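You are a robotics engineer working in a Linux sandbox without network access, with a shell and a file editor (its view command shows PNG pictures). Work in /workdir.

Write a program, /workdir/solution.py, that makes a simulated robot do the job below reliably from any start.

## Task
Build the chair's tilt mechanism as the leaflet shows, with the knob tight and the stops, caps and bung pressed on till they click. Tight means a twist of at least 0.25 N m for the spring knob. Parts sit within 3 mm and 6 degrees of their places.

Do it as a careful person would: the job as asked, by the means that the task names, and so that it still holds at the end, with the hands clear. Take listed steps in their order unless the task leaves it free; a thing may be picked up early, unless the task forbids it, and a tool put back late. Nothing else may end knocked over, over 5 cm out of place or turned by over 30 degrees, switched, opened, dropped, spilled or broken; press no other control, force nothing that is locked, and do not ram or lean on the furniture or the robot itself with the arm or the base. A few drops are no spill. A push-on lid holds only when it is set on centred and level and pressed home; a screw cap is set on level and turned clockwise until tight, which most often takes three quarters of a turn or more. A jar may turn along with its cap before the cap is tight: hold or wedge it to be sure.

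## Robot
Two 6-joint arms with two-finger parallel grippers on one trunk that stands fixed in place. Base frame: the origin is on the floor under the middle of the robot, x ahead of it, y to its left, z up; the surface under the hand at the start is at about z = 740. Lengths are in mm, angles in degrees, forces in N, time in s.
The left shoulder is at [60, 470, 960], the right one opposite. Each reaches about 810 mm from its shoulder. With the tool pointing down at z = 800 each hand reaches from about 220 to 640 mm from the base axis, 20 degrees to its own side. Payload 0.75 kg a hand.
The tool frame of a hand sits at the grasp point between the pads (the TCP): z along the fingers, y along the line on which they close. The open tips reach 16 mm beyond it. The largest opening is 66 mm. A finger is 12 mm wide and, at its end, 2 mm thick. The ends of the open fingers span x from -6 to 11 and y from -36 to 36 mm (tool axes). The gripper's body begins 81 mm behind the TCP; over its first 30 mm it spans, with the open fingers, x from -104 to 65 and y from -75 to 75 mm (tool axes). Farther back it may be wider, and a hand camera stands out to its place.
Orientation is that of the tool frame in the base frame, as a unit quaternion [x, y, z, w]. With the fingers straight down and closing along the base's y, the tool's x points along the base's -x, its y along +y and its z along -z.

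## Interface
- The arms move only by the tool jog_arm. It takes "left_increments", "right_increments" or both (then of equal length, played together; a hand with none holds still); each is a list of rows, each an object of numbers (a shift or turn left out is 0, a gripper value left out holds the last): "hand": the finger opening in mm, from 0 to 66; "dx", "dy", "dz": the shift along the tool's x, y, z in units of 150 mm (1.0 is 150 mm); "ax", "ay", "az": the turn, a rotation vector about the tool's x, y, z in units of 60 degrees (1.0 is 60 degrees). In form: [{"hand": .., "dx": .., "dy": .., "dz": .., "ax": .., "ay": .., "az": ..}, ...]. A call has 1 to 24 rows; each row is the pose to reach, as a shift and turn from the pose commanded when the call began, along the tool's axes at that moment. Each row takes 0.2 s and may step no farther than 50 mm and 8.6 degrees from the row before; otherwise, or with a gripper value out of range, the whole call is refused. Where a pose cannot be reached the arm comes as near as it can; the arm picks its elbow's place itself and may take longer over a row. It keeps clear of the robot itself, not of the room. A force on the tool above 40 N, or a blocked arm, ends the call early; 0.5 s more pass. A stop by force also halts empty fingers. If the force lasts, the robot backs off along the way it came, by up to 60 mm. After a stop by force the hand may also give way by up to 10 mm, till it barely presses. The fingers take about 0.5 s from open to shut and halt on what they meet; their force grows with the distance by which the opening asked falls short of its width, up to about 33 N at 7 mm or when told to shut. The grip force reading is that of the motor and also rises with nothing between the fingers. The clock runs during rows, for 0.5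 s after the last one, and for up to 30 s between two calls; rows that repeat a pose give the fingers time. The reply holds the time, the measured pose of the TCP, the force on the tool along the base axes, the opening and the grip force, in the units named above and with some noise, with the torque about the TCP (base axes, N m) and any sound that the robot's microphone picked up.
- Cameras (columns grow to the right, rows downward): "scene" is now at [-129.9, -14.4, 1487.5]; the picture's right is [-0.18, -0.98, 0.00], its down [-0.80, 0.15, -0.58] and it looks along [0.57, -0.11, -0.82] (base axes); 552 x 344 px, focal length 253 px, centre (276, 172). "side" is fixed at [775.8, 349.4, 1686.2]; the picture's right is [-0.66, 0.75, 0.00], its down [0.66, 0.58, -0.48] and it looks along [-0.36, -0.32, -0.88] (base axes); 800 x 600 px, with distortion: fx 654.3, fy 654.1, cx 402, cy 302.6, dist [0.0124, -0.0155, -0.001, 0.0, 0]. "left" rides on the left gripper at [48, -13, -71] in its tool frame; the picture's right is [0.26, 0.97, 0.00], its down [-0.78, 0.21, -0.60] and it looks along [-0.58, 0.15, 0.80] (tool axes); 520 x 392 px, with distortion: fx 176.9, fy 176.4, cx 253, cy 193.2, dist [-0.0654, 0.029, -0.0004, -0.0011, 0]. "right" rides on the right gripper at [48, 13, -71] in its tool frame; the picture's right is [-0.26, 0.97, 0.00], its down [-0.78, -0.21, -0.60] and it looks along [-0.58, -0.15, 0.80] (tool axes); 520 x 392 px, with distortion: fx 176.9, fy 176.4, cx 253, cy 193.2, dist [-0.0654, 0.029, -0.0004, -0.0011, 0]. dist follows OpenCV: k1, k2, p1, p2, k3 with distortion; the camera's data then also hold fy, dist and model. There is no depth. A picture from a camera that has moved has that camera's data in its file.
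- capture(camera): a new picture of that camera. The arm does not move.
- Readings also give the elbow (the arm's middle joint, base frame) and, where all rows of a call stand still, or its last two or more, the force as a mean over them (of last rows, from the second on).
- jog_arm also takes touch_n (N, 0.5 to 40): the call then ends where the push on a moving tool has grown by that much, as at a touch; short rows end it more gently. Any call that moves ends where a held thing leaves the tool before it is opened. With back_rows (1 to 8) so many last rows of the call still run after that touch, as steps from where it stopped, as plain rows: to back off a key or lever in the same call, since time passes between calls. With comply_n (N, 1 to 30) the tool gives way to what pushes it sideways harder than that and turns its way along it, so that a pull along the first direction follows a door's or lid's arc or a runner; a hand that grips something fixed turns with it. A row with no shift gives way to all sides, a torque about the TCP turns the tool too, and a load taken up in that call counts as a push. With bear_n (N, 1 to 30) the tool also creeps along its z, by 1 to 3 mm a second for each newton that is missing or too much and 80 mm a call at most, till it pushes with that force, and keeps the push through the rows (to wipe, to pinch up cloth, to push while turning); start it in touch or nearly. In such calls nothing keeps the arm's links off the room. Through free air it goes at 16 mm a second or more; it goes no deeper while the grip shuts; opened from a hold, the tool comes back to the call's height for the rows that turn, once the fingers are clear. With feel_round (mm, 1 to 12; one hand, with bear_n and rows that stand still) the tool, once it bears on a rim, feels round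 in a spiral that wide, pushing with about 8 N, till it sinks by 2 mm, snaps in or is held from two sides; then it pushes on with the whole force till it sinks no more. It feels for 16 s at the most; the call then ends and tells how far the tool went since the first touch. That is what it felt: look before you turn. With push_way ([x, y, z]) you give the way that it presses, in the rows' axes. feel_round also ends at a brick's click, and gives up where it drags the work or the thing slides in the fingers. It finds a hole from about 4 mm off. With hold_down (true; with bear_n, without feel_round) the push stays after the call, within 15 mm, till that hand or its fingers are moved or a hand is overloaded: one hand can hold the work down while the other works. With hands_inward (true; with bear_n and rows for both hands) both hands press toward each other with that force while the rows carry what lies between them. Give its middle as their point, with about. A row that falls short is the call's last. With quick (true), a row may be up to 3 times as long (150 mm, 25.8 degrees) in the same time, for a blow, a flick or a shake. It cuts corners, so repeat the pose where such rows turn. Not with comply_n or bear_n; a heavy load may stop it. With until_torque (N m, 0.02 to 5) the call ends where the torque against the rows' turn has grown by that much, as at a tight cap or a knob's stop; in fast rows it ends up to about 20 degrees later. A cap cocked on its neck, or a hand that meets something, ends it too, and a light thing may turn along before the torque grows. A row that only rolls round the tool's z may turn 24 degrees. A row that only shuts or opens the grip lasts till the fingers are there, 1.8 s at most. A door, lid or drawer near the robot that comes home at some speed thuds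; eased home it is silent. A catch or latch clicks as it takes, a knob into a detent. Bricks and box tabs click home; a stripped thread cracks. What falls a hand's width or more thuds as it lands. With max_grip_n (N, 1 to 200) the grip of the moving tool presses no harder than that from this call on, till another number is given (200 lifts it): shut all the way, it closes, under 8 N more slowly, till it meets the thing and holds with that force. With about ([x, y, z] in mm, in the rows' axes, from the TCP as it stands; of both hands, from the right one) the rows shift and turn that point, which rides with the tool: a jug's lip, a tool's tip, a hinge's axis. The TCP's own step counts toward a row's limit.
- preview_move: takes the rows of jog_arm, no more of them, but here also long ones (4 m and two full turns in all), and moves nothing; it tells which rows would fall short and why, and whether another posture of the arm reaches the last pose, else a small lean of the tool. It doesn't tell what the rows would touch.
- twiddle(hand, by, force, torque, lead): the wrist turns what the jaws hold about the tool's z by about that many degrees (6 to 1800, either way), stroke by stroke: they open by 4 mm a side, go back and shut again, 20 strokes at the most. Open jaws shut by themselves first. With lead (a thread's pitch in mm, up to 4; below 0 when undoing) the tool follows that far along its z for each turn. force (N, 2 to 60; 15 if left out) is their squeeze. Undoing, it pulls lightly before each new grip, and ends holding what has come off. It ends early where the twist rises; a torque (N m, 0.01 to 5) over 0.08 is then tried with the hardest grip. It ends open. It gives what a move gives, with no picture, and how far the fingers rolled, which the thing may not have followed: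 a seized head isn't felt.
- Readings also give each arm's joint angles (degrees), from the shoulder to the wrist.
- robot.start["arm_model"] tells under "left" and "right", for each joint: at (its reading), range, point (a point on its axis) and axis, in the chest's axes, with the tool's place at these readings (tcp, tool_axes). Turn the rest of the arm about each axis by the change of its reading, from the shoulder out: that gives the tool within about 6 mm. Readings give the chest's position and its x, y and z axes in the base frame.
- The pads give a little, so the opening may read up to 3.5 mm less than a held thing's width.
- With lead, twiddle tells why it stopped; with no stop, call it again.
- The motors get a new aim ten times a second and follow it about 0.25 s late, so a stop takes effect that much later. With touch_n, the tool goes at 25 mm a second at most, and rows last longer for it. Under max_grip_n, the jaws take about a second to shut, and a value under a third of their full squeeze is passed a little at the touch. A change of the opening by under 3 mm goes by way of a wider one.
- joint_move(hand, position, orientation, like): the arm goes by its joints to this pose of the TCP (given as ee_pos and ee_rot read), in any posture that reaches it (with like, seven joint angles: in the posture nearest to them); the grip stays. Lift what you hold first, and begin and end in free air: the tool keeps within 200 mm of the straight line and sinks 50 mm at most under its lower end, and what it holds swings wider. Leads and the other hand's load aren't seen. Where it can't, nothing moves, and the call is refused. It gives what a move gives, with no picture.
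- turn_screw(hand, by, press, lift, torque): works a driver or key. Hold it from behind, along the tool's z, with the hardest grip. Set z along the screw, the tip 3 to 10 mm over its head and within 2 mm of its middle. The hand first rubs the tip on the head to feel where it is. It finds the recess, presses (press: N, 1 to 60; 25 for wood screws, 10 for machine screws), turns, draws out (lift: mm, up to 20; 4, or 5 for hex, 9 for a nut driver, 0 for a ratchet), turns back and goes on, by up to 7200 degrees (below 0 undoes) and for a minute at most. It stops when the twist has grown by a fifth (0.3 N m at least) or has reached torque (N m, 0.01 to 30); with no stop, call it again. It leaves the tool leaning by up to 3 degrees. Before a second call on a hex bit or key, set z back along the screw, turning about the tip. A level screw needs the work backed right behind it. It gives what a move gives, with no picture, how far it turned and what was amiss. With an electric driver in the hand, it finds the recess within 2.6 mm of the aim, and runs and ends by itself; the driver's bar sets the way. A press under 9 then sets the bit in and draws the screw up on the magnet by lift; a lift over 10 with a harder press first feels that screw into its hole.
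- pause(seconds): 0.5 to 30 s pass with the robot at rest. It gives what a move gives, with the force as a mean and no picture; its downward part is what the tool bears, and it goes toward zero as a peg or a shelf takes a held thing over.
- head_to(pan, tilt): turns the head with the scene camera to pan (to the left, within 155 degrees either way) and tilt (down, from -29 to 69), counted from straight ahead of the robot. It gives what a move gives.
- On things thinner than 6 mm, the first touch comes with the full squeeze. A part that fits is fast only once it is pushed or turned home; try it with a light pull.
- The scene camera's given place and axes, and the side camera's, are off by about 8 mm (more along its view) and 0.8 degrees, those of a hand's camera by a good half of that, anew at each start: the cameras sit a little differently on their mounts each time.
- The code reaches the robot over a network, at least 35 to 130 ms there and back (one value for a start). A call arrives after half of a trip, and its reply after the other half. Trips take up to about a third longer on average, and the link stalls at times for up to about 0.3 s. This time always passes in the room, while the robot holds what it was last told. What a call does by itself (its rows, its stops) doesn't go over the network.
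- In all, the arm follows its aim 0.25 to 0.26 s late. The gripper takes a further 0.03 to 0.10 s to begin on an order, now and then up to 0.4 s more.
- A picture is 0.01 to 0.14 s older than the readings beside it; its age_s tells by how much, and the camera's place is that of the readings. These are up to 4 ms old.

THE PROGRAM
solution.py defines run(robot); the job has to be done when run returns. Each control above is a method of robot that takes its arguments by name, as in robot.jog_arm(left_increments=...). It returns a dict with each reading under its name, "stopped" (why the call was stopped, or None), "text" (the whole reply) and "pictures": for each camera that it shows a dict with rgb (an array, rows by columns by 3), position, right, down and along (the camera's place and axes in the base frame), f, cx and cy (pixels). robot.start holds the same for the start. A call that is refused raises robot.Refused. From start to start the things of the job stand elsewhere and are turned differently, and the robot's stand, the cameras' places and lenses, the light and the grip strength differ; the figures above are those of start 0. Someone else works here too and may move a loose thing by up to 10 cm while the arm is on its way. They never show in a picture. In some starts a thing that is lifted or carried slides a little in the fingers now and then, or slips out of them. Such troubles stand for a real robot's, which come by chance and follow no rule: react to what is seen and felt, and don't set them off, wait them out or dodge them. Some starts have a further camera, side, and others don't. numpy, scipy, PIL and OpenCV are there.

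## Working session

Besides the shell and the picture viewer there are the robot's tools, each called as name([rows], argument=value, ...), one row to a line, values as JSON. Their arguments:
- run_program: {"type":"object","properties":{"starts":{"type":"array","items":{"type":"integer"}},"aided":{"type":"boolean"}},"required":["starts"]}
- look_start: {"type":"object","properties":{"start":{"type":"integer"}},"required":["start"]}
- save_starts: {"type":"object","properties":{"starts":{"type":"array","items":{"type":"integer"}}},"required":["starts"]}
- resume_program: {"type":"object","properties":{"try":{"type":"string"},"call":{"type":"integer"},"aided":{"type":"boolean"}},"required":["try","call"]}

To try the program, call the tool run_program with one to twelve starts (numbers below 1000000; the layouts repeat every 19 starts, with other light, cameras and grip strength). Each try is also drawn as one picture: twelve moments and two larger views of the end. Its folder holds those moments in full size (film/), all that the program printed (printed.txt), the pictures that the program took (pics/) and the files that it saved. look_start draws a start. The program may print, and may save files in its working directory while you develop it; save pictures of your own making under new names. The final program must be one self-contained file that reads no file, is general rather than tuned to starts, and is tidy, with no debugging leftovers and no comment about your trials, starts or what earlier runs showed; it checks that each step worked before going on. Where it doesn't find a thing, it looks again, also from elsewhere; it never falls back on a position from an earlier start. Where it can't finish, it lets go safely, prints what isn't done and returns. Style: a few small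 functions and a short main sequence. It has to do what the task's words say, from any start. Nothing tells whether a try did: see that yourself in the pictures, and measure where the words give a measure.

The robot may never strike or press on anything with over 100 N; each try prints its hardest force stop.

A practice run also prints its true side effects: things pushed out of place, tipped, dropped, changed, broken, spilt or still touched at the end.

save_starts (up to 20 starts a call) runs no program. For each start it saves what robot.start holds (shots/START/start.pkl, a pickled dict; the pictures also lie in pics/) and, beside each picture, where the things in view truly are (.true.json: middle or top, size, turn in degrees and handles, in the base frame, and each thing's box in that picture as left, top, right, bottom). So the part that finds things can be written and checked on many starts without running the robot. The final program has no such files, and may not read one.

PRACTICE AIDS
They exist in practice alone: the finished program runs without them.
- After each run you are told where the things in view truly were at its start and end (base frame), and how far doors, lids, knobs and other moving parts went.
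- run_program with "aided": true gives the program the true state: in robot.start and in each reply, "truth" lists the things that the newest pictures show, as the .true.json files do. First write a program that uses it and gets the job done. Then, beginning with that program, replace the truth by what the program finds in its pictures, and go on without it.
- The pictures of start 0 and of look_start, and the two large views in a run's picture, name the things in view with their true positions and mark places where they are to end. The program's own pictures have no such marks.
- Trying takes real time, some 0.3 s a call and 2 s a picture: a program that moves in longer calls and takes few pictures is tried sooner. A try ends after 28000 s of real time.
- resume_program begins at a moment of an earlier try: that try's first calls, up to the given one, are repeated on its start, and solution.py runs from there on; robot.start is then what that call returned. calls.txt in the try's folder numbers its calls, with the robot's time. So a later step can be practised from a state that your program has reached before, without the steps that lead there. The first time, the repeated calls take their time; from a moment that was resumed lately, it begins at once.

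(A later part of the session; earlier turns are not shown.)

```bash
cd /workdir; wc -l src/*.py solution.py; ls runs | tail -15; free -m; cat src/job.py
```

```text
    22 src/aid.py
   295 src/arm.py
    58 src/dbg.py
   147 src/edge.py
   189 src/find.py
   221 src/geo.py
   356 src/hands.py
   496 src/job.py
   152 src/parts.py
    96 src/plan.py
   131 src/survey.py
    42 src/y1.py
    43 src/y2.py
  2203 solution.py
  4451 total
042_start15
042_start19
042_start2
043_start38
043_start39
043_start41
043_start42
043_start43
043_start46
043_start47
043_start52
043_start53
043_start54
043_start55
043_start56
               total        used        free      shared  buff/cache   available
Mem:            3984         360        2922          13         926        3624
Swap:              0           0           0
from hands import *


def stand_under(name, place):
    low, high, up = corners(name).min(0), corners(name).max(0), np.argmax(place[2, :3])
    low[2] += 0.12 * high[2] * (high[2] > 100)
    low[up], high[up] = TRAY - HOMES[name], 0
    return [box(*zip(low, high), "wood")], place


def survey(bench):
    """Finds the plate, the trays and the parts."""
    bench.plate, views = calibrate(bench.robot, bench.arms)
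    bench.table = Table(views)
    for name in ("rocker", "lever", "pin", "seat", "washer", "bush", "pin cap", "lever cap", "knob", "spring", "bung", "stop"):
        count = sum(name == step[0] for step in STEPS)
        ways = (homes if name in HOMES else rests)(name, bench.table.trays)
        places = detect(name, views, ways, bench.table, bench.things(), count + 2)[:count]
        bench.loose += [Part(name, place, name in HOMES) for place in places] + [Part(name, None) for _ in range(count - len(places))]
        bench.stands += [stand_under(name, place) for place in places if name in HOMES]
    bench.site = choose_site(bench)
    say('edge', bench.table.edge, 'site', bench.site[:2, 3], 'trays', [t.place[:2, 3] for t in bench.table.trays])


def inspect(bench, part, spot):
    """Looks from close by and from two sides whether the part is at the spot. Returns the pictures."""
    def poses(arm, turned, pitch, height):
        T = pose(spot, tool_axes(arm.outward(spot) + 180 + turned, pitch)) @ pose(-height / np.cos(np.radians(pitch)) * Z)
        return [T @ pose(aside * Y) for aside in (-55, 0, 55)]

    def cost(arm, turned, pitch, height):
        cost = sum(strain(arm, T) for T in poses(arm, turned, pitch, height)) + abs(turned) / 20 + abs(pitch + 20) / 10 + height / 15
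        return cost if cost == np.inf else cost + sum(crowding(T, 66, bodies) for T in poses(arm, turned, pitch, height))

    bodies, trays, name = bench.obstacles(part), bench.table.trays, part.name
    large = np.ptp(corners(name), axis=0).max() > 100
    options = [(arm, *rest) for arm in bench.nearest(spot)
               for rest in grid((0, -45, 45), (-20, -30, -40, -5, 10), (125, 160) if large else (75, 115))]
    best = min(options, key=lambda option: cost(*option) + option[0].distance(spot) / 100)
    if cost(*best) == np.inf:
        return []
    arm, (first, _, second) = best[0], poses(*best)
    clear_hands(bench, arm)
    arm.travel(first, 66)
    views = [arm.look()]
    arm.move(second)
    views.append(arm.look())
    score, place = identify(name, spot[:2], views, all_rests(name, trays), bench.table, bench.scenery(part), 54 if large else 15)
    say('inspect', name, arm.hand, best[1:], spot, round(score, 2), place is not None and (to_vector(place), part.kind.bore and bore_seen(name, place, views)))
    if place is not None: noted(arm, views[1], [(name, place)]) #dbg
    if score > (0.4 if large else 0.45):
        if part.kind.bore and bore_seen(name, place, views) < 0:
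            place = place @ pose(2 * middle(name), turn(X, 180))
        part.place, part.sure = place, True
        verify(bench, part)
    return views


def look_round(bench, spot):
    """Pictures from above of the spot, or of the whole table if there is none."""
    views = []
    for arm in bench.arms if spot is None else bench.nearest(spot)[:1]:
        clear_hands(bench, arm)
        views += sweep(arm) + tour(arm, bench.plate[:3, 3]) if spot is None else tour(arm, spot)
    if spot is None:
        bench.table = Table(views)
    return views


def locate(bench, part):
    """Makes sure of the part's pose; if it has gone, searches round about and then everywhere."""
    spot = None if part.place is None else part.middle()
    for stage in range(2 * (spot is None), 3):
        if part.sure:
            return
        views = inspect(bench, part, spot) if stage == 0 else look_round(bench, spot if stage == 1 else None)
        if part.sure or not views:
            continue
        ways = all_rests(part.name, bench.table.trays)
        for guess in detect(part.name, views, ways, bench.table, bench.things(part), 4 + stage)[:stage + 1]:
            if not part.sure:
                inspect(bench, part, apply(guess, middle(part.name)))
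    if not part.sure:
        part.place = None
        raise Trouble("the %s is not to be found" % part.name)


def free_places(bench, part, attitude, arms):
    """A few level places for the part that are clear of everything, the handiest for these arms first; the last arm counts most."""
    table, points, found = bench.table, apply(attitude, skin(part.name)), []
    far = min(tray.place[0, 3] for tray in table.trays) + 120
    spots = grid(np.arange(table.edge + 45, far, 15), np.arange(-520, 521, 15), [0])
    costs = sum(np.maximum(np.abs(arm.distance(spots) - 440) - 50, 0) ** 2 / softness for arm, softness in zip(arms[::-1], (30, 90)))
    costs = costs + 0.15 * np.linalg.norm((spots - part.middle())[:, :2], axis=1) + np.maximum(table.edge + 110 - spots[:, 0], 0)
    bodies = bench.zone + bench.stands + bench.things(part)
    for spot in spots[np.argsort(costs)]:
        beyond = np.array([tray.outside(points + spot) for tray in table.trays])
        on_tray = beyond.max(1).min() < -15
        between = beyond.min() > 25 and table.trays[1].place[1, 3] < spot[1] < table.trays[0].place[1, 3]
        place = pose(spot + (TRAY if on_tray else TABLE) * Z)
        if (on_tray or between) and all(np.linalg.norm(place - other) > 50 for other in found):
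            if all(clearance(apply(place, points), body, 28) >= 28 for body in bodies):
                found.append(place)
        if len(found) == 3:
            break
    return [place @ attitude for place in found]


def fitting_arms(bench, part, goal):
    """The arms that may fit the part, the likelier one first; a level part goes in from its own side."""
    return bench.nearest(apply(goal, 500 * Z))[:1] if part.kind.support else bench.nearest(goal[:3, 3])


def best_fitting(bench, part, place, goal):
    """The best plan for fitting the part as it lies at this place, or None."""
    if not part.kind.support and place[2, 2] < 0.99:
        return None
    plans = [plan_fitting(arm, Part(part.name, place), goal, bench.obstacles(part)) for arm in fitting_arms(bench, part, goal)]
    say('plans', part.name, [plan and (plan.arm.hand, round(plan.cost, 1)) for plan in plans])
    return min(filter(None, plans), key=lambda plan: plan.cost, default=None)


def lay_out(bench, part, goal=None):
    """Moves the part to a free place, turned as far toward the way in which it is fitted as one grip allows."""
    name, arms, plans = part.name, bench.nearest(part.middle()), []
    next_arm = None if goal is None else fitting_arms(bench, part, goal)[0]
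    level, side = part.kind.support is not None, (next_arm or arms[0]).side
    attitudes = [] if level else [resting(name, 0, -90)]
    attitudes += [resting(name, tilt, yaw * side) for tilt in part.kind.tilts if tilt % 180 for yaw in (-75, 75)]
    for rank, attitude in enumerate(attitudes):
        for arm in arms:
            for rest in free_places(bench, part, attitude, (arm, next_arm or arm)):
                if any(plan.cost < 20 + 10 * rank for plan in plans):
                    break
                plan = plan_laying(arm, part, rest, bench.obstacles(part))
                say('   laying', rank, arm.hand, rest[:3, 3], plan and round(plan.cost, 1))
                if plan:
                    later = goal is not None and best_fitting(bench, part, rest, goal)
                    plan.cost += 10 * rank + (0 if goal is None else min(later.cost, 25) if later else 25)
                    plans.append(plan)
    if not plans:
        part.sure = False
        raise Trouble("the %s cannot be taken" % name)
    plan = min(plans, key=lambda plan: plan.cost)
    clear_hands(bench, plan.arm)
    take(bench, part, plan).set_down(plan.goal)


def put_aside(hold):
    """Sets the held part down on a free place, tilted as it is."""
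    bench, arm, part, options = hold.bench, hold.arm, hold.part, []
    part.place = hold.place()
    for yaw in (0, 40, -40, 80, -80):
        R = turn(Z, yaw) @ part.place[:3, :3]
        attitude = pose((*(R @ -middle(part.name))[:2], -(corners(part.name) @ R[2]).min()), R)
        for place in free_places(bench, part, attitude, (arm,)):
            for higher in (0, 4, 8, 16):
                T = pose(higher * Z) @ place @ inv(hold.held)
                cost = strain(arm, T) + strain(arm, pose(40 * Z) @ T) + crowding(T, hold.width + 10, bench.obstacles(part))
                options.append((cost + higher + abs(yaw) / 40, pose(higher * Z) @ place))
    if not options:
        raise Trouble("there is no room for the %s" % part.name)
    hold.set_down(min(options, key=lambda option: option[0])[1])


def recover(bench):
    """After a mishap, has the hand that carried a part put it aside, or note where it fell."""
    for hold in [arm.busy for arm in bench.arms if isinstance(arm.busy, Hold) and arm.busy.part in bench.loose]:
        hold.arm.jog([hold.arm.aim] * 3)
        say('recover', hold.part.name, hold.arm.gap, hold.place()[:3, 3])
        if hold.gripping():
            hold.withdraw()
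            put_aside(hold)
        else:
            hold.part.place = pose((TRAY - hold.place()[2, 3]) * Z) @ hold.place()
            hold.let_go()


def corridors(plate):
    """The room that the hands need beside the plate for the pin and the lever."""
    return [([box(xs, np.add(y, (-25, 25)), (-20, 80), "")], plate) for xs, y in (((-130, 205), -10), ((-245, 130), -62))]


def choose_site(bench):
    """Where the plate is best worked on: well on the table, within reach, and with room for the rods."""
    ends = grid((-75, 75), np.linspace(-110, 110, 9), [6])
    rods = np.vstack([grid(np.arange(60, 206, 5), (-28, -10, 8), [22]), grid(np.arange(-245, -60, 5), (-80, -62, -44), [25])])
    knob = next(part for part in bench.loose if part.name == "knob")
    turner = None if knob.place is None else bench.nearest(knob.middle())[0]

    def cost(site):
        stud = apply(site, STUD)
        gaps = [clearance(apply(site, ends), body) for body in bench.table.bodies]
        gaps.append(min([25] + [clearance(apply(site, rods), stand) for stand in bench.stands]))
        far = min(max(arm.distance(stud) - 535, 0) / 7 + 8 * (arm is not turner) for arm in bench.arms)
        return (far + max(bench.table.edge + 140 - site[0, 3], 0) / 12
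                + abs(site[1, 3] + 30) / 60 + np.sum(10 * np.exp(-np.array(gaps) / 6)))

    return min((flat(x, y, -90, TABLE) for x, y in grid(np.arange(bench.table.edge + 100, 450, 10), np.arange(-130, 80, 10))), key=cost)


def clear_way(bench, spots, turning):
    """Moves loose parts out of the plate's way over these spots, and out of the room that the work needs."""
    outline = grid((-80, 80), (-115, 115), (-20, 8))
    ways = [np.vstack([apply(a, outline), apply(b, outline)]) for a, b in zip(spots, spots[1:])]
    bench.zone = [([Block(points, "")], np.eye(4)) for points in ways] + corridors(spots[-1]) * (len(bench.fitted) < 10)
    bench.zone += [([box((-95, 95), (-125, 125), (-20, 80), "")], spots[-1])] + [([Rod(152, -20, 8, "", PIVOT * Y)], T) for T in turning]

    def in_the_way(part):
        return part.place is not None and any(clearance(apply(part.place, skin(part.name)), body) < 3 for body in bench.zone)

    for part in bench.loose:
        if part.name not in HOMES and in_the_way(part):
            locate(bench, part)
            if in_the_way(part):
                lay_out(bench, part)


def drag(bench, shift):
    """Slides the plate by one of its cheeks or by the stud."""
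    def tool(x, y, z, heading, pitch):
        return bench.plate @ pose((x, y, z), tool_axes(heading, pitch)) @ pose((-3.3, 0, -11))

    def cost(arm, *how):
        T = tool(*how)
        cost = sum(strain(arm, pose(at) @ T) for at in (0 * Z, 80 * Z, shift, shift + 80 * Z)) + abs(how[4]) / 10 + how[2] / 5
        return cost if cost == np.inf else cost + crowding(T, (15, 36), bench.obstacles())

    grips = np.vstack([grid((-38.2, 38.2), [PIVOT[1]], (13, 22), (-90, 90), range(-40, 41, 10)),
                       grid([0], [STUD[1]], [60], range(0, 360, 30), range(-40, 1, 10))])
    options = [(arm, *how) for arm in bench.arms for how in grips]
    arm, *how = min(options, key=lambda option: cost(*option))
    say('drag', arm.hand, how, shift, round(cost(arm, *how), 1))
    if cost(arm, *how) == np.inf:
        raise Trouble("the plate is out of reach")
    clear_hands(bench, arm)
    before = bench.plate
    arm.travel(pose(80 * Z) @ tool(*how), 50)
    bench.relock(arm, arm.look())
    if np.linalg.norm(gap_between(before, bench.plate)) < 20:
        arm.move(pose(45 * Z) @ tool(*how), 36, 2)
        arm.move(tool(*how), within=1.5, step=10)
        arm.grip(0)
        held, end = inv(arm.true()) @ bench.plate, pose(shift + 2 * Z) @ arm.true()
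        for _ in range(2):
            arm.move(end, step=10, trust=0.5)
        arm.relax()
        bench.plate = arm.true() @ held
        arm.grip(36)
        arm.retreat(80 * Z)
        bench.relock(arm, arm.look())


def spin(bench, by):
    """Turns the plate with the open fingers as a spanner between its cheeks."""
    def tool(heading, turned=0, z=0):
        T = flat(*apply(bench.plate, PIVOT)[:2], heading_of(bench.plate[:, 0]) + turned, TABLE + 23 + z)
        return T @ pose(R=tool_axes(heading - 54 * np.sign(by), 0)) @ pose(-3.3 * X)

    def wrist(heading):
        q = arm.posture(tool(heading))
        return np.inf if q is None else max(abs(q[5]), abs(q[5] - by))

    arm = bench.nearest(apply(bench.plate, PIVOT))[0]
    by += 12 * np.sign(by)
    heading, before = min((90, 270), key=wrist), bench.plate
    say('spin', arm.hand, round(by), heading, wrist(heading))
    clear_hands(bench, arm)
    arm.travel(tool(heading, 0, 100), 36)
    bench.relock(arm, arm.look())
    if np.linalg.norm(gap_between(before, bench.plate)) < 20:
        arm.move(tool(heading, 0, 45), within=1.5)
        arm.move(tool(heading), step=10)
        arm.grip(66)
        by = np.clip(by, arm.q[5] - 165, arm.q[5] + 165)
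        for turned in np.linspace(0, by, int(abs(by) / 45) + 2)[1:]:
            arm.move(tool(heading, turned), trust=0, step=10)
        by -= 14 * np.sign(by)
        arm.move(tool(heading, by), trust=0)
        arm.grip(36)
        arm.retreat(100 * Z)
        bench.plate = bench.plate @ pose(PIVOT) @ flat(0, 0, by) @ pose(-PIVOT)
        bench.relock(arm, arm.look())


def place_plate(bench):
    """Slides and turns the plate to its site, with the stud away from the robot."""
    spots = np.array([bench.site[:3, 3] + more * Y for more in sorted(range(-120, 121, 10), key=abs)])
    room = np.min([tray.outside(spots) for tray in bench.table.trays], axis=0).clip(max=170)
    for _ in range(8):
        twist, pivot = wrapped(-90 - heading_of(bench.plate[:, 0])), apply(bench.plate, PIVOT * Y)
        far = abs(twist) > 30
        shift = ((spots[room.argmax()] if far else apply(bench.site, PIVOT * Y)) - pivot) * (1, 1, 0)
        shift *= np.linalg.norm(shift) > (20 if far else 12)
        there = pose(shift) @ bench.plate
        turned = there @ pose(PIVOT) @ flat(0, 0, twist) @ pose(-PIVOT)
        say('plate at', bench.plate[:2, 3], round(twist))
        if not shift.any() and abs(twist) < 7:
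            return
        clear_way(bench, [bench.plate, there, turned, bench.site], [there] * int(far))
        if shift.any():
            drag(bench, shift)
        else:
            spin(bench, twist)
    raise Trouble("the plate does not come to its site")


def make_ready(bench, part, seat):
    """A plan for fitting the part, which is first laid out more handily if need be."""
    for last in (False, False, True, True):
        locate(bench, part)
        plan = best_fitting(bench, part, part.place, bench.plate @ seat)
        if plan and (last or plan.cost < 20):
            return plan
        lay_out(bench, part, bench.plate @ seat)
    raise Trouble("the %s cannot be brought to its place" % part.name)


def steady(bench, part, plan):
    """Has the other hand hold the plate down, hold the last part home, or keep away, as this part needs."""
    arm, other, support = plan.arm, bench.other(plan.arm), part.kind.support
    if support is None:
        return clear_hands(bench, arm)
    if arm.busy:
        arm.busy.let_go()
    if support == "brace" and not isinstance(other.busy, Brace):
        clear_hands(bench, other)
        near = (inv(bench.plate) @ plan.goal)[1, 3] < -30
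        spots = [(-62 * other.side, y, 4) for y in ((-35, -88) if near else (18, 25, 40))]
        Brace(bench, other, spots, [(hand_model(50), plan.goal @ plan.grasp), (MODELS[part.name], plan.goal)])
    if support == "back":
        if other.busy is not bench.last:
            clear_hands(bench, other)
            bench.last.resume()
        bench.last.urge(0.5, 3, bench.last.offset()[:2])


def push_home(hold):
    """Puts the part in and presses it home; a rod is taken anew half way."""
    kind = hold.kind
    hold.enter(kind.entry)
    if kind.stage:
        hold.slide(kind.stage[0])
        hold.shift_grip(kind.stage[1] * Z)
        hold.sight()
    hold.slide(-3)


def make_click(hold):
    """Presses the part, which has been let go, till it has clicked and stays on."""
    bench, back = hold.bench, hold.bench.other(hold.arm).busy
    for _ in range(3):
        hold.press()
        if isinstance(back, Hold):
            back.drive(-3, 3)
            back.arm.relax()
        seated = hold.sits()
        say('   sounds', bench.sounds)
        if hold.clicked() or not seated:
            break
    return seated


def start_thread(hold):
    """Sets the knob on the stud and turns it till the thread draws it in."""
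    arm, entry = hold.arm, hold.kind.entry
    for aside in ((0, 0), (2, 0), (-1, 2), (-1, -2)):
        hold.line_up(entry + 4, aside)
        before = hold.drive(entry - 5, hold.kind.force, 0)[-1, 2]
        arm.roll(290, 20)
        hold.note('rolled')
        arm.push(3 * Z, arm.q)
        hold.note('pulled')
        arm.relax()
        if hold.offset()[2] < max(before, entry - 1) - 2:
            return
        arm.retreat(10 * Z)
        arm.roll(-290, 20)
        hold.sight()
    raise Trouble("the knob's thread does not take")


def tighten(hold):
    """Turns the knob stroke by stroke till it has twice withstood more twist than is asked for."""
    bench, arm, knob, stops = hold.bench, hold.arm, hold.bench.fitted[-1], 0
    for _ in range(16):
        arm.grip(64)
        arm.roll(-150 - arm.q[5], 22)
        bench.relock(arm, arm.look())
        arm.land(pose(apply(bench.plate @ knob.place, 31 * Z), frame(-bench.plate[:3, 2], arm.true()[:3, 0])), -Z)
        arm.grip(0)
        before = arm.q[5]
        free = all(arm.roll(100, 12, until_torque=0.45) for _ in range(3))
        knob.place[2, 3] = max(knob.place[2, 3] - (arm.q[5] - before) / 360 * 1.25, hold.seat[2, 3])
        say('stroke', round(arm.q[5] - before), free, arm.gap, round(knob.place[2, 3], 1), arm.reply[arm.hand + '_ft_torque'][2])
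        if not hold.gripping():
            raise Trouble("the knob has come off")
        stops = 0 if free else stops + 1
        if stops > 1 and arm.q[5] - before < 60:
            return
    raise Trouble("the knob does not get tight")


def fit_part(bench):
    """Brings the leaflet's next part to its seat; the hand still holds it."""
    name, seat = STEPS[len(bench.fitted)]
    recover(bench)
    if len(bench.fitted) < 4:
        place_plate(bench)
    clear_way(bench, [bench.plate], [])
    side = apply(bench.plate @ seat, 300 * Z)
    part = min((p for p in bench.loose if p.name == name), key=lambda p: np.inf if p.place is None else np.linalg.norm(p.middle() - side))
    plan = make_ready(bench, part, seat)
    seat = inv(bench.plate) @ plan.goal
    if name == "knob":
        seat = seat @ flat(0, 0, plan.arm.posture(plan.goal @ plan.grasp)[5] + 140)
    steady(bench, part, plan)
    hold = take(bench, part, plan)
    hold.offer(seat)
    (start_thread if name == "knob" else push_home)(hold)
    bench.loose.remove(part)
    bench.fitted.append(Part(name, seat @ pose(hold.offset()[2] * (name == "knob") * Z)))
    bench.last = hold


def secure(bench):
    """Tightens or clicks the part just fitted and sees that it stays, unless the next step needs it held."""
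    hold, following = bench.last, STEPS[len(bench.fitted):]
    if following and KINDS[following[0][0]].support == "back":
        return
    if hold.part.name == "knob" and hold.arm.busy:
        tighten(hold)
    if hold.arm.busy:
        hold.let_go()
    if not hold.sits() or (hold.kind.clicks and not make_click(hold)):
        seek_stray(bench)


def seek_stray(bench):
    """The last part is not seen in its seat: if it lies anywhere else, it has to be fitted anew."""
    fitted = bench.fitted.pop()
    part = Part(fitted.name, bench.plate @ fitted.place)
    say('NOT SEATED')
    try:
        locate(bench, part)
    except Trouble:
        print("The %s is nowhere but in its seat, though it does not show well there." % part.name)
    if part.sure and np.linalg.norm(part.middle() - apply(bench.plate @ fitted.place, middle(part.name))) > 8:
        bench.loose.append(part)
    else:
        bench.fitted.append(fitted)


def attempt(action, bench, tries=4):
    """Carries out an action, and again if it goes wrong."""
    for left in range(tries)[::-1]:
        try:
            say('=====', len(bench.fitted) - (action is secure) - (action is survey), action.__name__, '#%d' % bench.robot.n)
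            return action(bench)
        except (Trouble, bench.robot.Refused) as trouble:
            print("Trouble:", trouble)
            say('TROUBLE', trouble, '#%d' % bench.robot.n)
            if not left:
                raise Trouble(trouble)
        finally: #dbg
            checkpoint(bench.robot, dict(bench=bench, action=action.__name__))


def leave(bench):
    """Puts down whatever is carried and takes both hands away."""
    for action in (recover, lambda bench: clear_hands(bench, bench.arms[0]), lambda bench: clear_hands(bench, bench.arms[1])):
        try:
            action(bench)
        except (Trouble, bench.robot.Refused) as trouble:
            print("Trouble on leaving:", trouble)


def build(bench):
    if bench.site is None:
        attempt(survey, bench)
    for _ in range(len(STEPS) + 4):
        if len(bench.fitted) < len(STEPS):
            attempt(fit_part, bench)
            attempt(secure, bench)
            verify(bench, bench.fitted[-1])


def run(robot):
    bench = Bench(robot)
    try:
        build(bench)
    except Trouble as trouble:
        print("Stopped, because", trouble)
    leave(bench)
    missing = [name for name, _ in STEPS[len(bench.fitted):]]
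    print("Not fitted: " + ", ".join(missing) if missing else "All parts are fitted.")
```

```bash
cd /workdir; cat src/hands.py; cat src/y2.py
```

```text
from plan import *

SLIDES = np.array([to_pose(v) for v in grid(np.arange(-9, 9.1, 1.5), [0], np.arange(-9, 9.1, 1.5), [0], np.arange(-20, 21, 4), [0])])


class Bench:
    """The arms, and what is known of the things on the table. Fitted parts have their places in the plate's frame."""

    def __init__(self, robot):
        self.robot, self.sounds = robot, []
        self.arms = [Arm(robot, hand, self.sounds) for hand in ("left", "right")]
        self.plate = self.table = self.site = self.last = None
        self.loose, self.fitted, self.stands, self.zone = [], [], [], []

    def work(self):
        return [(MODELS["plate"], self.plate)] + [(MODELS[p.name], self.plate @ p.place) for p in self.fitted]

    def things(self, but=None):
        return self.work() + [(MODELS[p.name], p.place) for p in self.loose if p is not but and p.place is not None]

    def scenery(self, but=None):
        return self.table.bodies + self.things(but)

    def obstacles(self, but=None):
        stands = [s for s in self.stands if but is None or but.place is None or clearance(but.middle()[None], s) > 12]
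        return [GROUND] + stands + self.scenery(but)

    def other(self, arm):
        return self.arms[arm is self.arms[0]]

    def nearest(self, point):
        """The arms, the one nearer to the point first."""
        return sorted(self.arms, key=lambda arm: arm.distance(point))

    def relock(self, arm, view, held=()):
        """Finds the plate anew in a picture, near where it was or else farther off."""
        other, C, found = self.other(arm), inv(view.place), []
        fixed = view.seen([*held, (hand_model(other.gap), other.true())])
        level = flat(*self.plate[:2, 3], heading_of(self.plate[:, 0]), TABLE)

        def others(T):
            return fixed + [(MODELS[p.name], T @ p.place) for p in self.fitted]

        for doubt, step, twist in ((6, 3, 3), (32, 4, 20), (110, 6, 28)):
            steps = np.arange(-doubt, doubt + 0.1, step)
            moves = C @ level @ np.array([flat(*g) for g in grid(steps, steps, np.linspace(-twist, twist, 5 if twist < 5 else 15))])
            T = moves[np.argmax(scan(view, (MODELS["plate"], C @ level), others(C @ level), moves, step, 2 * step))]
            x, _, ((good, count),) = fit([(view, MODELS["plate"], lambda x: T @ to_pose(x), lambda x: others(T @ to_pose(x)))],
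                                         (6, 6, 1.5, 0.6, 0.6, 3), (12, 8, 5, 3, 2, 2)[doubt < 10:])
            found.append((good / (count + 10), view.place @ T @ to_pose(x)))
            say('   plate', to_vector(inv(level) @ found[-1][1]), good, count)
            if found[-1][0] > 0.66:
                break
        share, plate = max(found, key=lambda f: f[0] - 0.1 * (f is not found[0]))
        if share < 0.4:
            raise Trouble("the plate is not to be seen")
        self.plate = plate


def noted(arm, view, items): #dbg
    C = inv(view.place) #dbg
    arm.robot.notes.append((arm.robot.n - 1, arm.hand, arm.mount, view.gap, [(n, C @ T) for n, T in items])) #dbg


class Brace:
    """Shut fingers that hold the plate down."""

    def __init__(self, bench, arm, spots, keep_off):
        bodies, self.arm = bench.obstacles() + keep_off, arm

        def cost(spot, heading, pitch):
            T = fingertip_pose(apply(bench.plate, spot), heading, pitch)
            cost = strain(arm, T) + strain(arm, pose(70 * Z) @ T) + abs(pitch) / 10
            return cost if cost == np.inf else cost + crowding(pose(5 * Z) @ T, 10, bodies)

        least, spot, heading, pitch = min((cost(s, h, p), s, h, p) for s in spots for h in range(0, 360, 30) for p in range(-30, 45, 15))
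        say('brace', arm.hand, round(least, 1), spot, heading, pitch)
        if least == np.inf:
            raise Trouble("the plate cannot be held down")
        arm.travel(fingertip_pose(apply(bench.plate, spot) + 70 * Z, heading, pitch), 0)
        bench.relock(arm, arm.look())
        T, arm.busy = fingertip_pose(apply(bench.plate, spot), heading, pitch), self
        arm.move(pose(10 * Z) @ T, within=2.5)
        arm.move(pose(-1.5 * Z) @ T, trust=0, step=4)
        arm.push(-16 * Z, arm.q, (3.3, 0, 16), steps=5)

    def let_go(self):
        self.arm.relax()
        self.arm.busy = None
        self.arm.retreat(50 * Z)


class Hold:
    """A part in a hand, and the seat on the plate that it is brought to."""

    def __init__(self, bench, arm, part):
        self.bench, self.arm, self.part, self.kind = bench, arm, part, part.kind
        self.spot, self.lead, self.seat = part.kind.spot, 0 * Z, None

    def close(self, place):
        """Shuts the fingers on the part, which they draw to their middle."""
        held = inv(self.arm.true()) @ place
        spot = apply(held, self.spot) * (1, 0, 1)
        self.held = self.taken = pose(spot, frame(held[:3, 2] * (1, 0, 1), held[:3, 0])) @ pose(-self.spot)
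        self.arm.grip(0)
        self.arm.jog([self.arm.aim] * 2)
        self.width, self.arm.busy = self.arm.gap, self

    def gripping(self):
        return 0.5 * self.kind.width < self.arm.gap < self.width + 5

    def levered(self):
        """Whether a part that is held beside its axis has caught on something and prises the fingers apart."""
        return self.spot[:2].any() and self.arm.gap > self.width + 0.5

    def clicked(self):
        return self.kind.clicks and self.bench.sounds[-1:] == ["snap"]

    def let_go(self):
        self.arm.relax()
        self.arm.grip(min(max(self.width, self.kind.width) + 12, 66))
        self.arm.busy = None
        self.arm.retreat(-45 * self.arm.true()[:3, 2])

    def place(self):
        return self.arm.true() @ self.held

    def goal(self):
        return self.bench.plate @ self.seat

    def offset(self):
        """How far the part's leading point is from where it belongs, along the axes of the seat."""
        return apply(inv(self.goal()) @ self.place(), self.lead) - self.lead

    def tool(self, out, aside=(0, 0)):
        """The tool pose that has the part so far out of its seat."""
        return self.goal() @ pose((*aside, out)) @ inv(self.held)

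    def sight(self):
        """Looks again at the plate and at the part in the fingers."""
        arm, bench, name = self.arm, self.bench, self.part.name
        view, tool = arm.look(), arm.true()
        if not self.gripping():
            raise Trouble("the %s has slipped out" % name)
        bench.relock(arm, view, [(MODELS[name], self.place())])
        about, work = pose(apply(tool @ self.taken, self.spot), tool[:3, :3]), bench.work()
        place = adjust(name, tool @ self.taken, [view], work, (1.2, 0.5, 1.2, 0.5, 1.0, 0.5), about)
        say('   held', *adjust.last, likeness(name, place, [view], work))
        if likeness(name, place, [view], work)[0] < 0.3:
            moves = about @ SLIDES @ inv(about)
            slid = moves[np.argmax(likeness(name, tool @ self.taken, [view], work, moves))] @ tool @ self.taken
            slid = adjust(name, slid, [view], work, (1.2, 0.5, 1.2, 0.5, 2.0, 0.5), about)
            say('SLID?', to_vector(inv(about) @ slid @ inv(tool @ self.taken) @ about), likeness(name, slid, [view], work))
            if likeness(name, slid, [view], work)[0] > 0.6:
                place, self.taken = slid, inv(tool) @ slid
        self.held = inv(tool) @ place
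        verify(bench, self)
        noted(arm, view, [(name, place), ('plate', bench.plate)] + [(p.name, bench.plate @ p.place) for p in bench.fitted])

    def note(self, label): #dbg
        say('    ', label, self.offset(), [l[:60] for l in extra(self.arm.reply)], '#%d' % self.arm.robot.n) #dbg

    def offer(self, seat):
        """Brings the part before its seat, looking first from above and then from close by."""
        self.seat, out = seat, self.kind.entry + 12
        self.bench.sounds.clear()
        above = pose(max(848 - apply(self.goal() @ pose(out * Z), corners(self.part.name))[:, 2].min(), 0) * Z)
        self.arm.travel(above @ self.tool(out))
        self.sight()
        if above[2, 3] > 20 and not self.kind.support:
            self.arm.move(above @ self.tool(out), within=3)
        self.arm.move(self.tool(out))
        self.line_up(out - 6, (0, 0))
        self.sight()

    def line_up(self, out, aside):
        first = [self.arm.reach(self.tool(out + 2, self.offset()[:2]))]
        self.arm.land(self.tool(out, aside), -self.goal()[:3, 2], apply(self.held, self.lead), first)
        self.note('L')

    def urge(self, step, force, aside, sway=(0, 0)):
        """Aims a step farther in from where the part is, and adds a push along the way in."""
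        axes = self.goal()[:3, :3]
        q = self.arm.reach(self.tool(self.offset()[2] - step, np.add(aside, sway)))
        self.arm.push(-force * axes[:, 2], q, apply(self.held, self.spot), axes @ (*sway, -step))
        self.note('u%d' % force)
        return self.offset()

    def drive(self, to, limit, least=2):
        """Pushes the part in to a depth; where it sticks, pushes harder and wiggles. Returns its track.

        Without a least force it only feels its way and yields to the sides; else it keeps its line.
        """
        track, force, step, stuck = [self.offset()], least, 2.5, 0
        line, give = track[0][:2], -0.4 if least else 0.5
        while track[-1][2] > to and force <= limit and not self.clicked() and not self.levered():
            last = track[-1]
            sway = 1.2 * (stuck > 2) * turn(Z, 120 * stuck)[:2, 0]
            at = self.urge(min(step, max(last[2] - to + 0.5, 1.5)), force, line + give * (last[:2] - line), sway)
            if at[2] > 6:
                self.bench.sounds.clear()
            line = line + 0.3 * (at[:2] - line) * (force > 0 == least)
            if last[2] - at[2] > max(0.6 * step, 1.2):
                force, step, stuck = max(force - 2, least), min(1.5 * step + 1, 8 if least else 2.5), 0
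            elif last[2] - at[2] > 0.6:
                force, step, stuck = max(force, 2), 1.5, 0
            else:
                force, step, stuck = force + (0.7 if 1 < stuck < 6 else 2), 1, stuck + 1
            track.append(at)
        return np.array(track)

    def enter(self, edge, centre=(0, 0)):
        """Tries the likeliest spots round the centre till the part is past a rim that it meets so far out."""
        steps, ends, drift = grid(*[np.arange(-6, 6.1, 0.3)] * 2), [], np.zeros(2)
        ray = unit(self.goal()[:3, 3] + edge * self.goal()[:3, 2] - (self.arm.true() @ self.arm.mount)[:3, 3]) @ self.goal()[:3, :2]
        doubt = (1.15 + np.linalg.norm(self.lead[:2]) / 100) ** 2 * np.eye(2) + 1.6 ** 2 * np.outer(ray, ray)
        spots, past = steps + centre, max(edge - 4.5 - np.linalg.norm(self.spot[:2]) / 22, 3.5)
        for _ in range(16):
            chance = np.exp(-0.5 * (steps @ np.linalg.inv(doubt) * steps).sum(1))
            for end in ends:
                sunk = end[-1, 2] < max(e[-1, 2] for e in ends) - 0.8
                near = np.exp(-np.linalg.norm(spots[:, None] - end[-1 if sunk else 0:, :2], axis=2).min(1) ** 4)
                chance *= 1 + (2 if sunk else -0.85) * near
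            goal = spots[np.argmax(cv2.GaussianBlur(chance.reshape(41, 41), (0, 0), 2.5))]
            self.line_up(edge + 2.5, goal - drift)
            track = self.drive(past, 6.5, 0)
            if self.levered():
                track = track[:1 + np.argmax(track[:, 2] < edge - 2)]
                track[:, 2] = np.maximum(track[:, 2], edge)
            if self.clicked() or (track[-1, 2] <= past and np.linalg.norm(track[-1, :2] - centre) < 6):
                self.lead = self.spot
                return
            ends.append(track[track[:, 2] < track[-1, 2] + 1])
            drift += 0.4 * np.clip(ends[-1][0, :2] - goal, -2, 2)
        raise Trouble("the %s does not go in" % self.part.name)

    def slide(self, to):
        """Pushes the part on to a depth; where it is held up well short of that, searches for the way past."""
        for _ in range(4):
            track = self.drive(to, self.kind.force)
            caught = self.levered()
            self.arm.relax()
            self.sight()
            self.note('seen')
            if self.clicked() or (self.offset()[2] < max(to, 0) + 5 and not caught):
                return
            self.enter(track[-2:][0, 2] if caught else self.offset()[2], track[0, :2] / 2)
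        raise Trouble("the %s does not go home" % self.part.name)

    def press(self):
        """Presses on the end of the part with the shut fingertips till it clicks."""
        tool, end, forces = self.tool(0), corners(self.part.name)[:, 2].max() * Z, (2, 5, 9, 13, 17, 21)
        tip = 3.3 - 5 * np.clip(3 * tool[:3, 0] @ self.goal()[:3, 2], -1, 1), 0, 16
        finger = Hold(self.bench, self.arm, self.part)
        finger.seat, finger.spot, finger.lead = self.seat, end, end
        finger.held = pose(tip) @ inv(pose(apply(self.goal(), end), tool[:3, :3])) @ self.goal()
        self.arm.move(finger.tool(12), 0)
        finger.line_up(5, (0, 0))
        before = self.clicked()
        for force in forces[:3] if before else forces:
            finger.urge(np.clip(finger.offset()[2], 1, 4), force, (0, 0))
            if self.clicked() and not before:
                break
        self.arm.relax()
        self.arm.move(finger.tool(12))
        self.arm.move(finger.tool(12) @ pose(-35 * Z), 50)

    def shift_grip(self, spot):
        """Lets the rod lie in its hole and takes it again farther back."""
        self.arm.relax()
        self.arm.grip(34)
        place = self.place()
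        self.arm.move(pose(place[:3, :3] @ (spot - self.spot)) @ self.arm.true(), within=1.2, step=10)
        self.spot = self.lead = spot
        self.close(place)

    def resume(self):
        """Takes hold of the fitted part again."""
        self.arm.travel(self.tool(0) @ pose(-60 * Z), self.width + 14)
        self.bench.relock(self.arm, self.arm.look())
        self.arm.move(self.tool(0) @ pose(-12 * Z), within=2)
        self.arm.move(self.tool(0), within=1.5, step=5)
        self.close(self.goal())
        self.drive(-3, 4)

    def sits(self):
        """Looks whether the part that was let go is in its seat."""
        name, view = self.part.name, self.arm.look()
        self.bench.relock(self.arm, view)
        work = [body for body in self.bench.work() if not np.allclose(body[1], self.goal())]
        place = adjust(name, self.goal(), [view], work, (1.5, 1.5, 2, 0.5, 0.5, 0.5), self.goal())
        miss = (inv(self.goal()) @ place)[:3, 3]
        say('   seated', *adjust.last, likeness(name, place, [view], work))
        noted(self.arm, view, [(name, place), ('plate', self.bench.plate)] + [(p.name, self.bench.plate @ p.place) for p in self.bench.fitted[:-1]])
        return np.linalg.norm(miss[:2]) < 3 and miss[2] < 4 and likeness(name, place, [view], work)[0] > 0.15

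    def withdraw(self):
        """Draws the part out of the work, if it is in it."""
        if self.seat is not None and np.linalg.norm(self.offset()[:2]) < 12:
            self.arm.relax()
            self.arm.retreat(max(self.kind.entry + 10 - self.offset()[2], 1) * self.goal()[:3, 2])
        self.seat = None

    def set_down(self, place):
        """Lowers the part till it rests, and lets go."""
        T = place @ inv(self.held)
        self.arm.travel(pose(40 * Z) @ T)
        self.arm.move(pose(8 * Z) @ T, within=2.5, step=12)
        self.arm.move(pose(-2.5 * Z) @ T, trust=0, step=3)
        self.part.place = self.place()
        self.let_go()


def take(bench, part, plan):
    """Looks at the part twice on the way in, grips it and lifts it."""
    arm, name, kind, bodies = plan.arm, part.name, part.kind, bench.scenery(part)
    say('take', name, arm.hand, round(plan.cost, 1), part.middle(), to_vector(plan.grasp))
    opening, sway, part.sure = min(kind.width + 12, 66), 1 if abs(part.place[2, 2]) > 0.99 or name in HOMES else 4, False
    lookouts = [part.place @ plan.grasp @ pose((0, aside, -60)) for aside in (35, -35, 0)]
    costs = [strain(arm, T) + crowding(T, 66, bench.obstacles()) for T in lookouts[:2]] + [8]
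    arm.travel(lookouts[np.argmin(costs)], 66)
    views, moves = [arm.look()], shifts(18)
    place = moves[np.argmax(likeness(name, part.place, views, bodies, moves, 2))] @ part.place
    place = adjust(name, place, views, bodies, (4, 4, 1.5, sway, sway, 4))
    say('   first', apply(place, middle(name)) - part.middle(), *adjust.last, likeness(name, place, views, bodies))
    noted(arm, views[-1], [(name, place)])
    if likeness(name, place, views, bodies)[0] < 0.35:
        raise Trouble("the %s is not where it was" % name)
    arm.move(place @ plan.grasp @ pose(-30 * Z), opening, 2)
    views.append(arm.look())
    part.place = adjust(name, place, views, bodies, (4, 4, 3, sway, sway, 4))
    say('   second', *adjust.last, likeness(name, part.place, views, bodies))
    noted(arm, views[-1], [(name, part.place)])
    verify(bench, part)
    hold, T = Hold(bench, arm, part), part.place @ plan.grasp
    arm.move(T @ pose(-10 * Z), within=2)
    for higher in (0, 2, 4):
        arm.move(pose(higher * Z) @ T, within=1.5, step=5)
        hold.close(part.place)
        say('   grasp', to_vector(inv(T) @ arm.true()), arm.gap)
        if arm.gap < kind.width + 2:
            break
        arm.grip(opening)
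    if abs(arm.gap - kind.width) > 3.5:
        hold.let_go()
        raise Trouble("the %s was not gripped well" % name)
    arm.retreat(35 * Z)
    return hold


def clear_hands(bench, arm):
    """Has both hands let go of the work, and sends the other one out of this one's way."""
    for each in bench.arms:
        if each.busy:
            each.busy.let_go()
    bench.other(arm).park()
from aid import *
from job import *


def verify(bench, part):
    truth = bench.robot.seen
    p = thing(truth, 'cheek plate')
    if isinstance(part, Hold):
        T, name = part.place(), part.part.name
        L = [t for t in truth if NAMES.get(t['name']) == name]
        if L and p:
            c = apply(T, middle(name)); t = min(L, key=lambda t: np.linalg.norm(c - t['centre']))
            P = flat(*p['centre'][:2], p['yaw'], TABLE)
            say('   inhand', apply(inv(bench.plate), c) - apply(inv(P), t['centre']), t['tilt'], round(np.degrees(np.arccos(np.clip(T[2, 2], -1, 1)))))
        return
    fitted = part in bench.fitted
    c = apply(bench.plate @ part.place if fitted else part.place, middle(part.name))
    L = [t for t in truth if NAMES.get(t['name']) == part.name]
    if not L: return
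    t = min(L, key=lambda t: np.linalg.norm(c - t['centre']))
    if fitted and p:
        P = flat(*p['centre'][:2], p['yaw'], TABLE)
        say('   TRUE', part.name, apply(inv(P), t['centre']) - apply(part.place, middle(part.name)), 'yaw', wrapped(t['yaw'] - p['yaw']), 'tilt', t['tilt'], 'plate', p['centre'][:2], p['yaw'])
    else:
        say('   true', c - t['centre'], 'tilt', t['tilt'], round(np.degrees(np.arccos(np.clip(part.place[2, 2], -1, 1)))))


def run(robot):
    robot = Tap(robot)
    cv2.setNumThreads(1)
    try:
        state = restore(robot) if RESUME else dict(bench=Bench(robot), action='')
        bench = state['bench']
        try:
            if state['action'] == 'fit_part' and bench.last is not None and bench.last.arm.busy is bench.last:
                attempt(secure, bench)
            build(bench)
        except Trouble as trouble:
            print('Stopped', trouble)
        leave(bench)
        print('fitted', len(bench.fitted))
    finally:
        robot.save()
```

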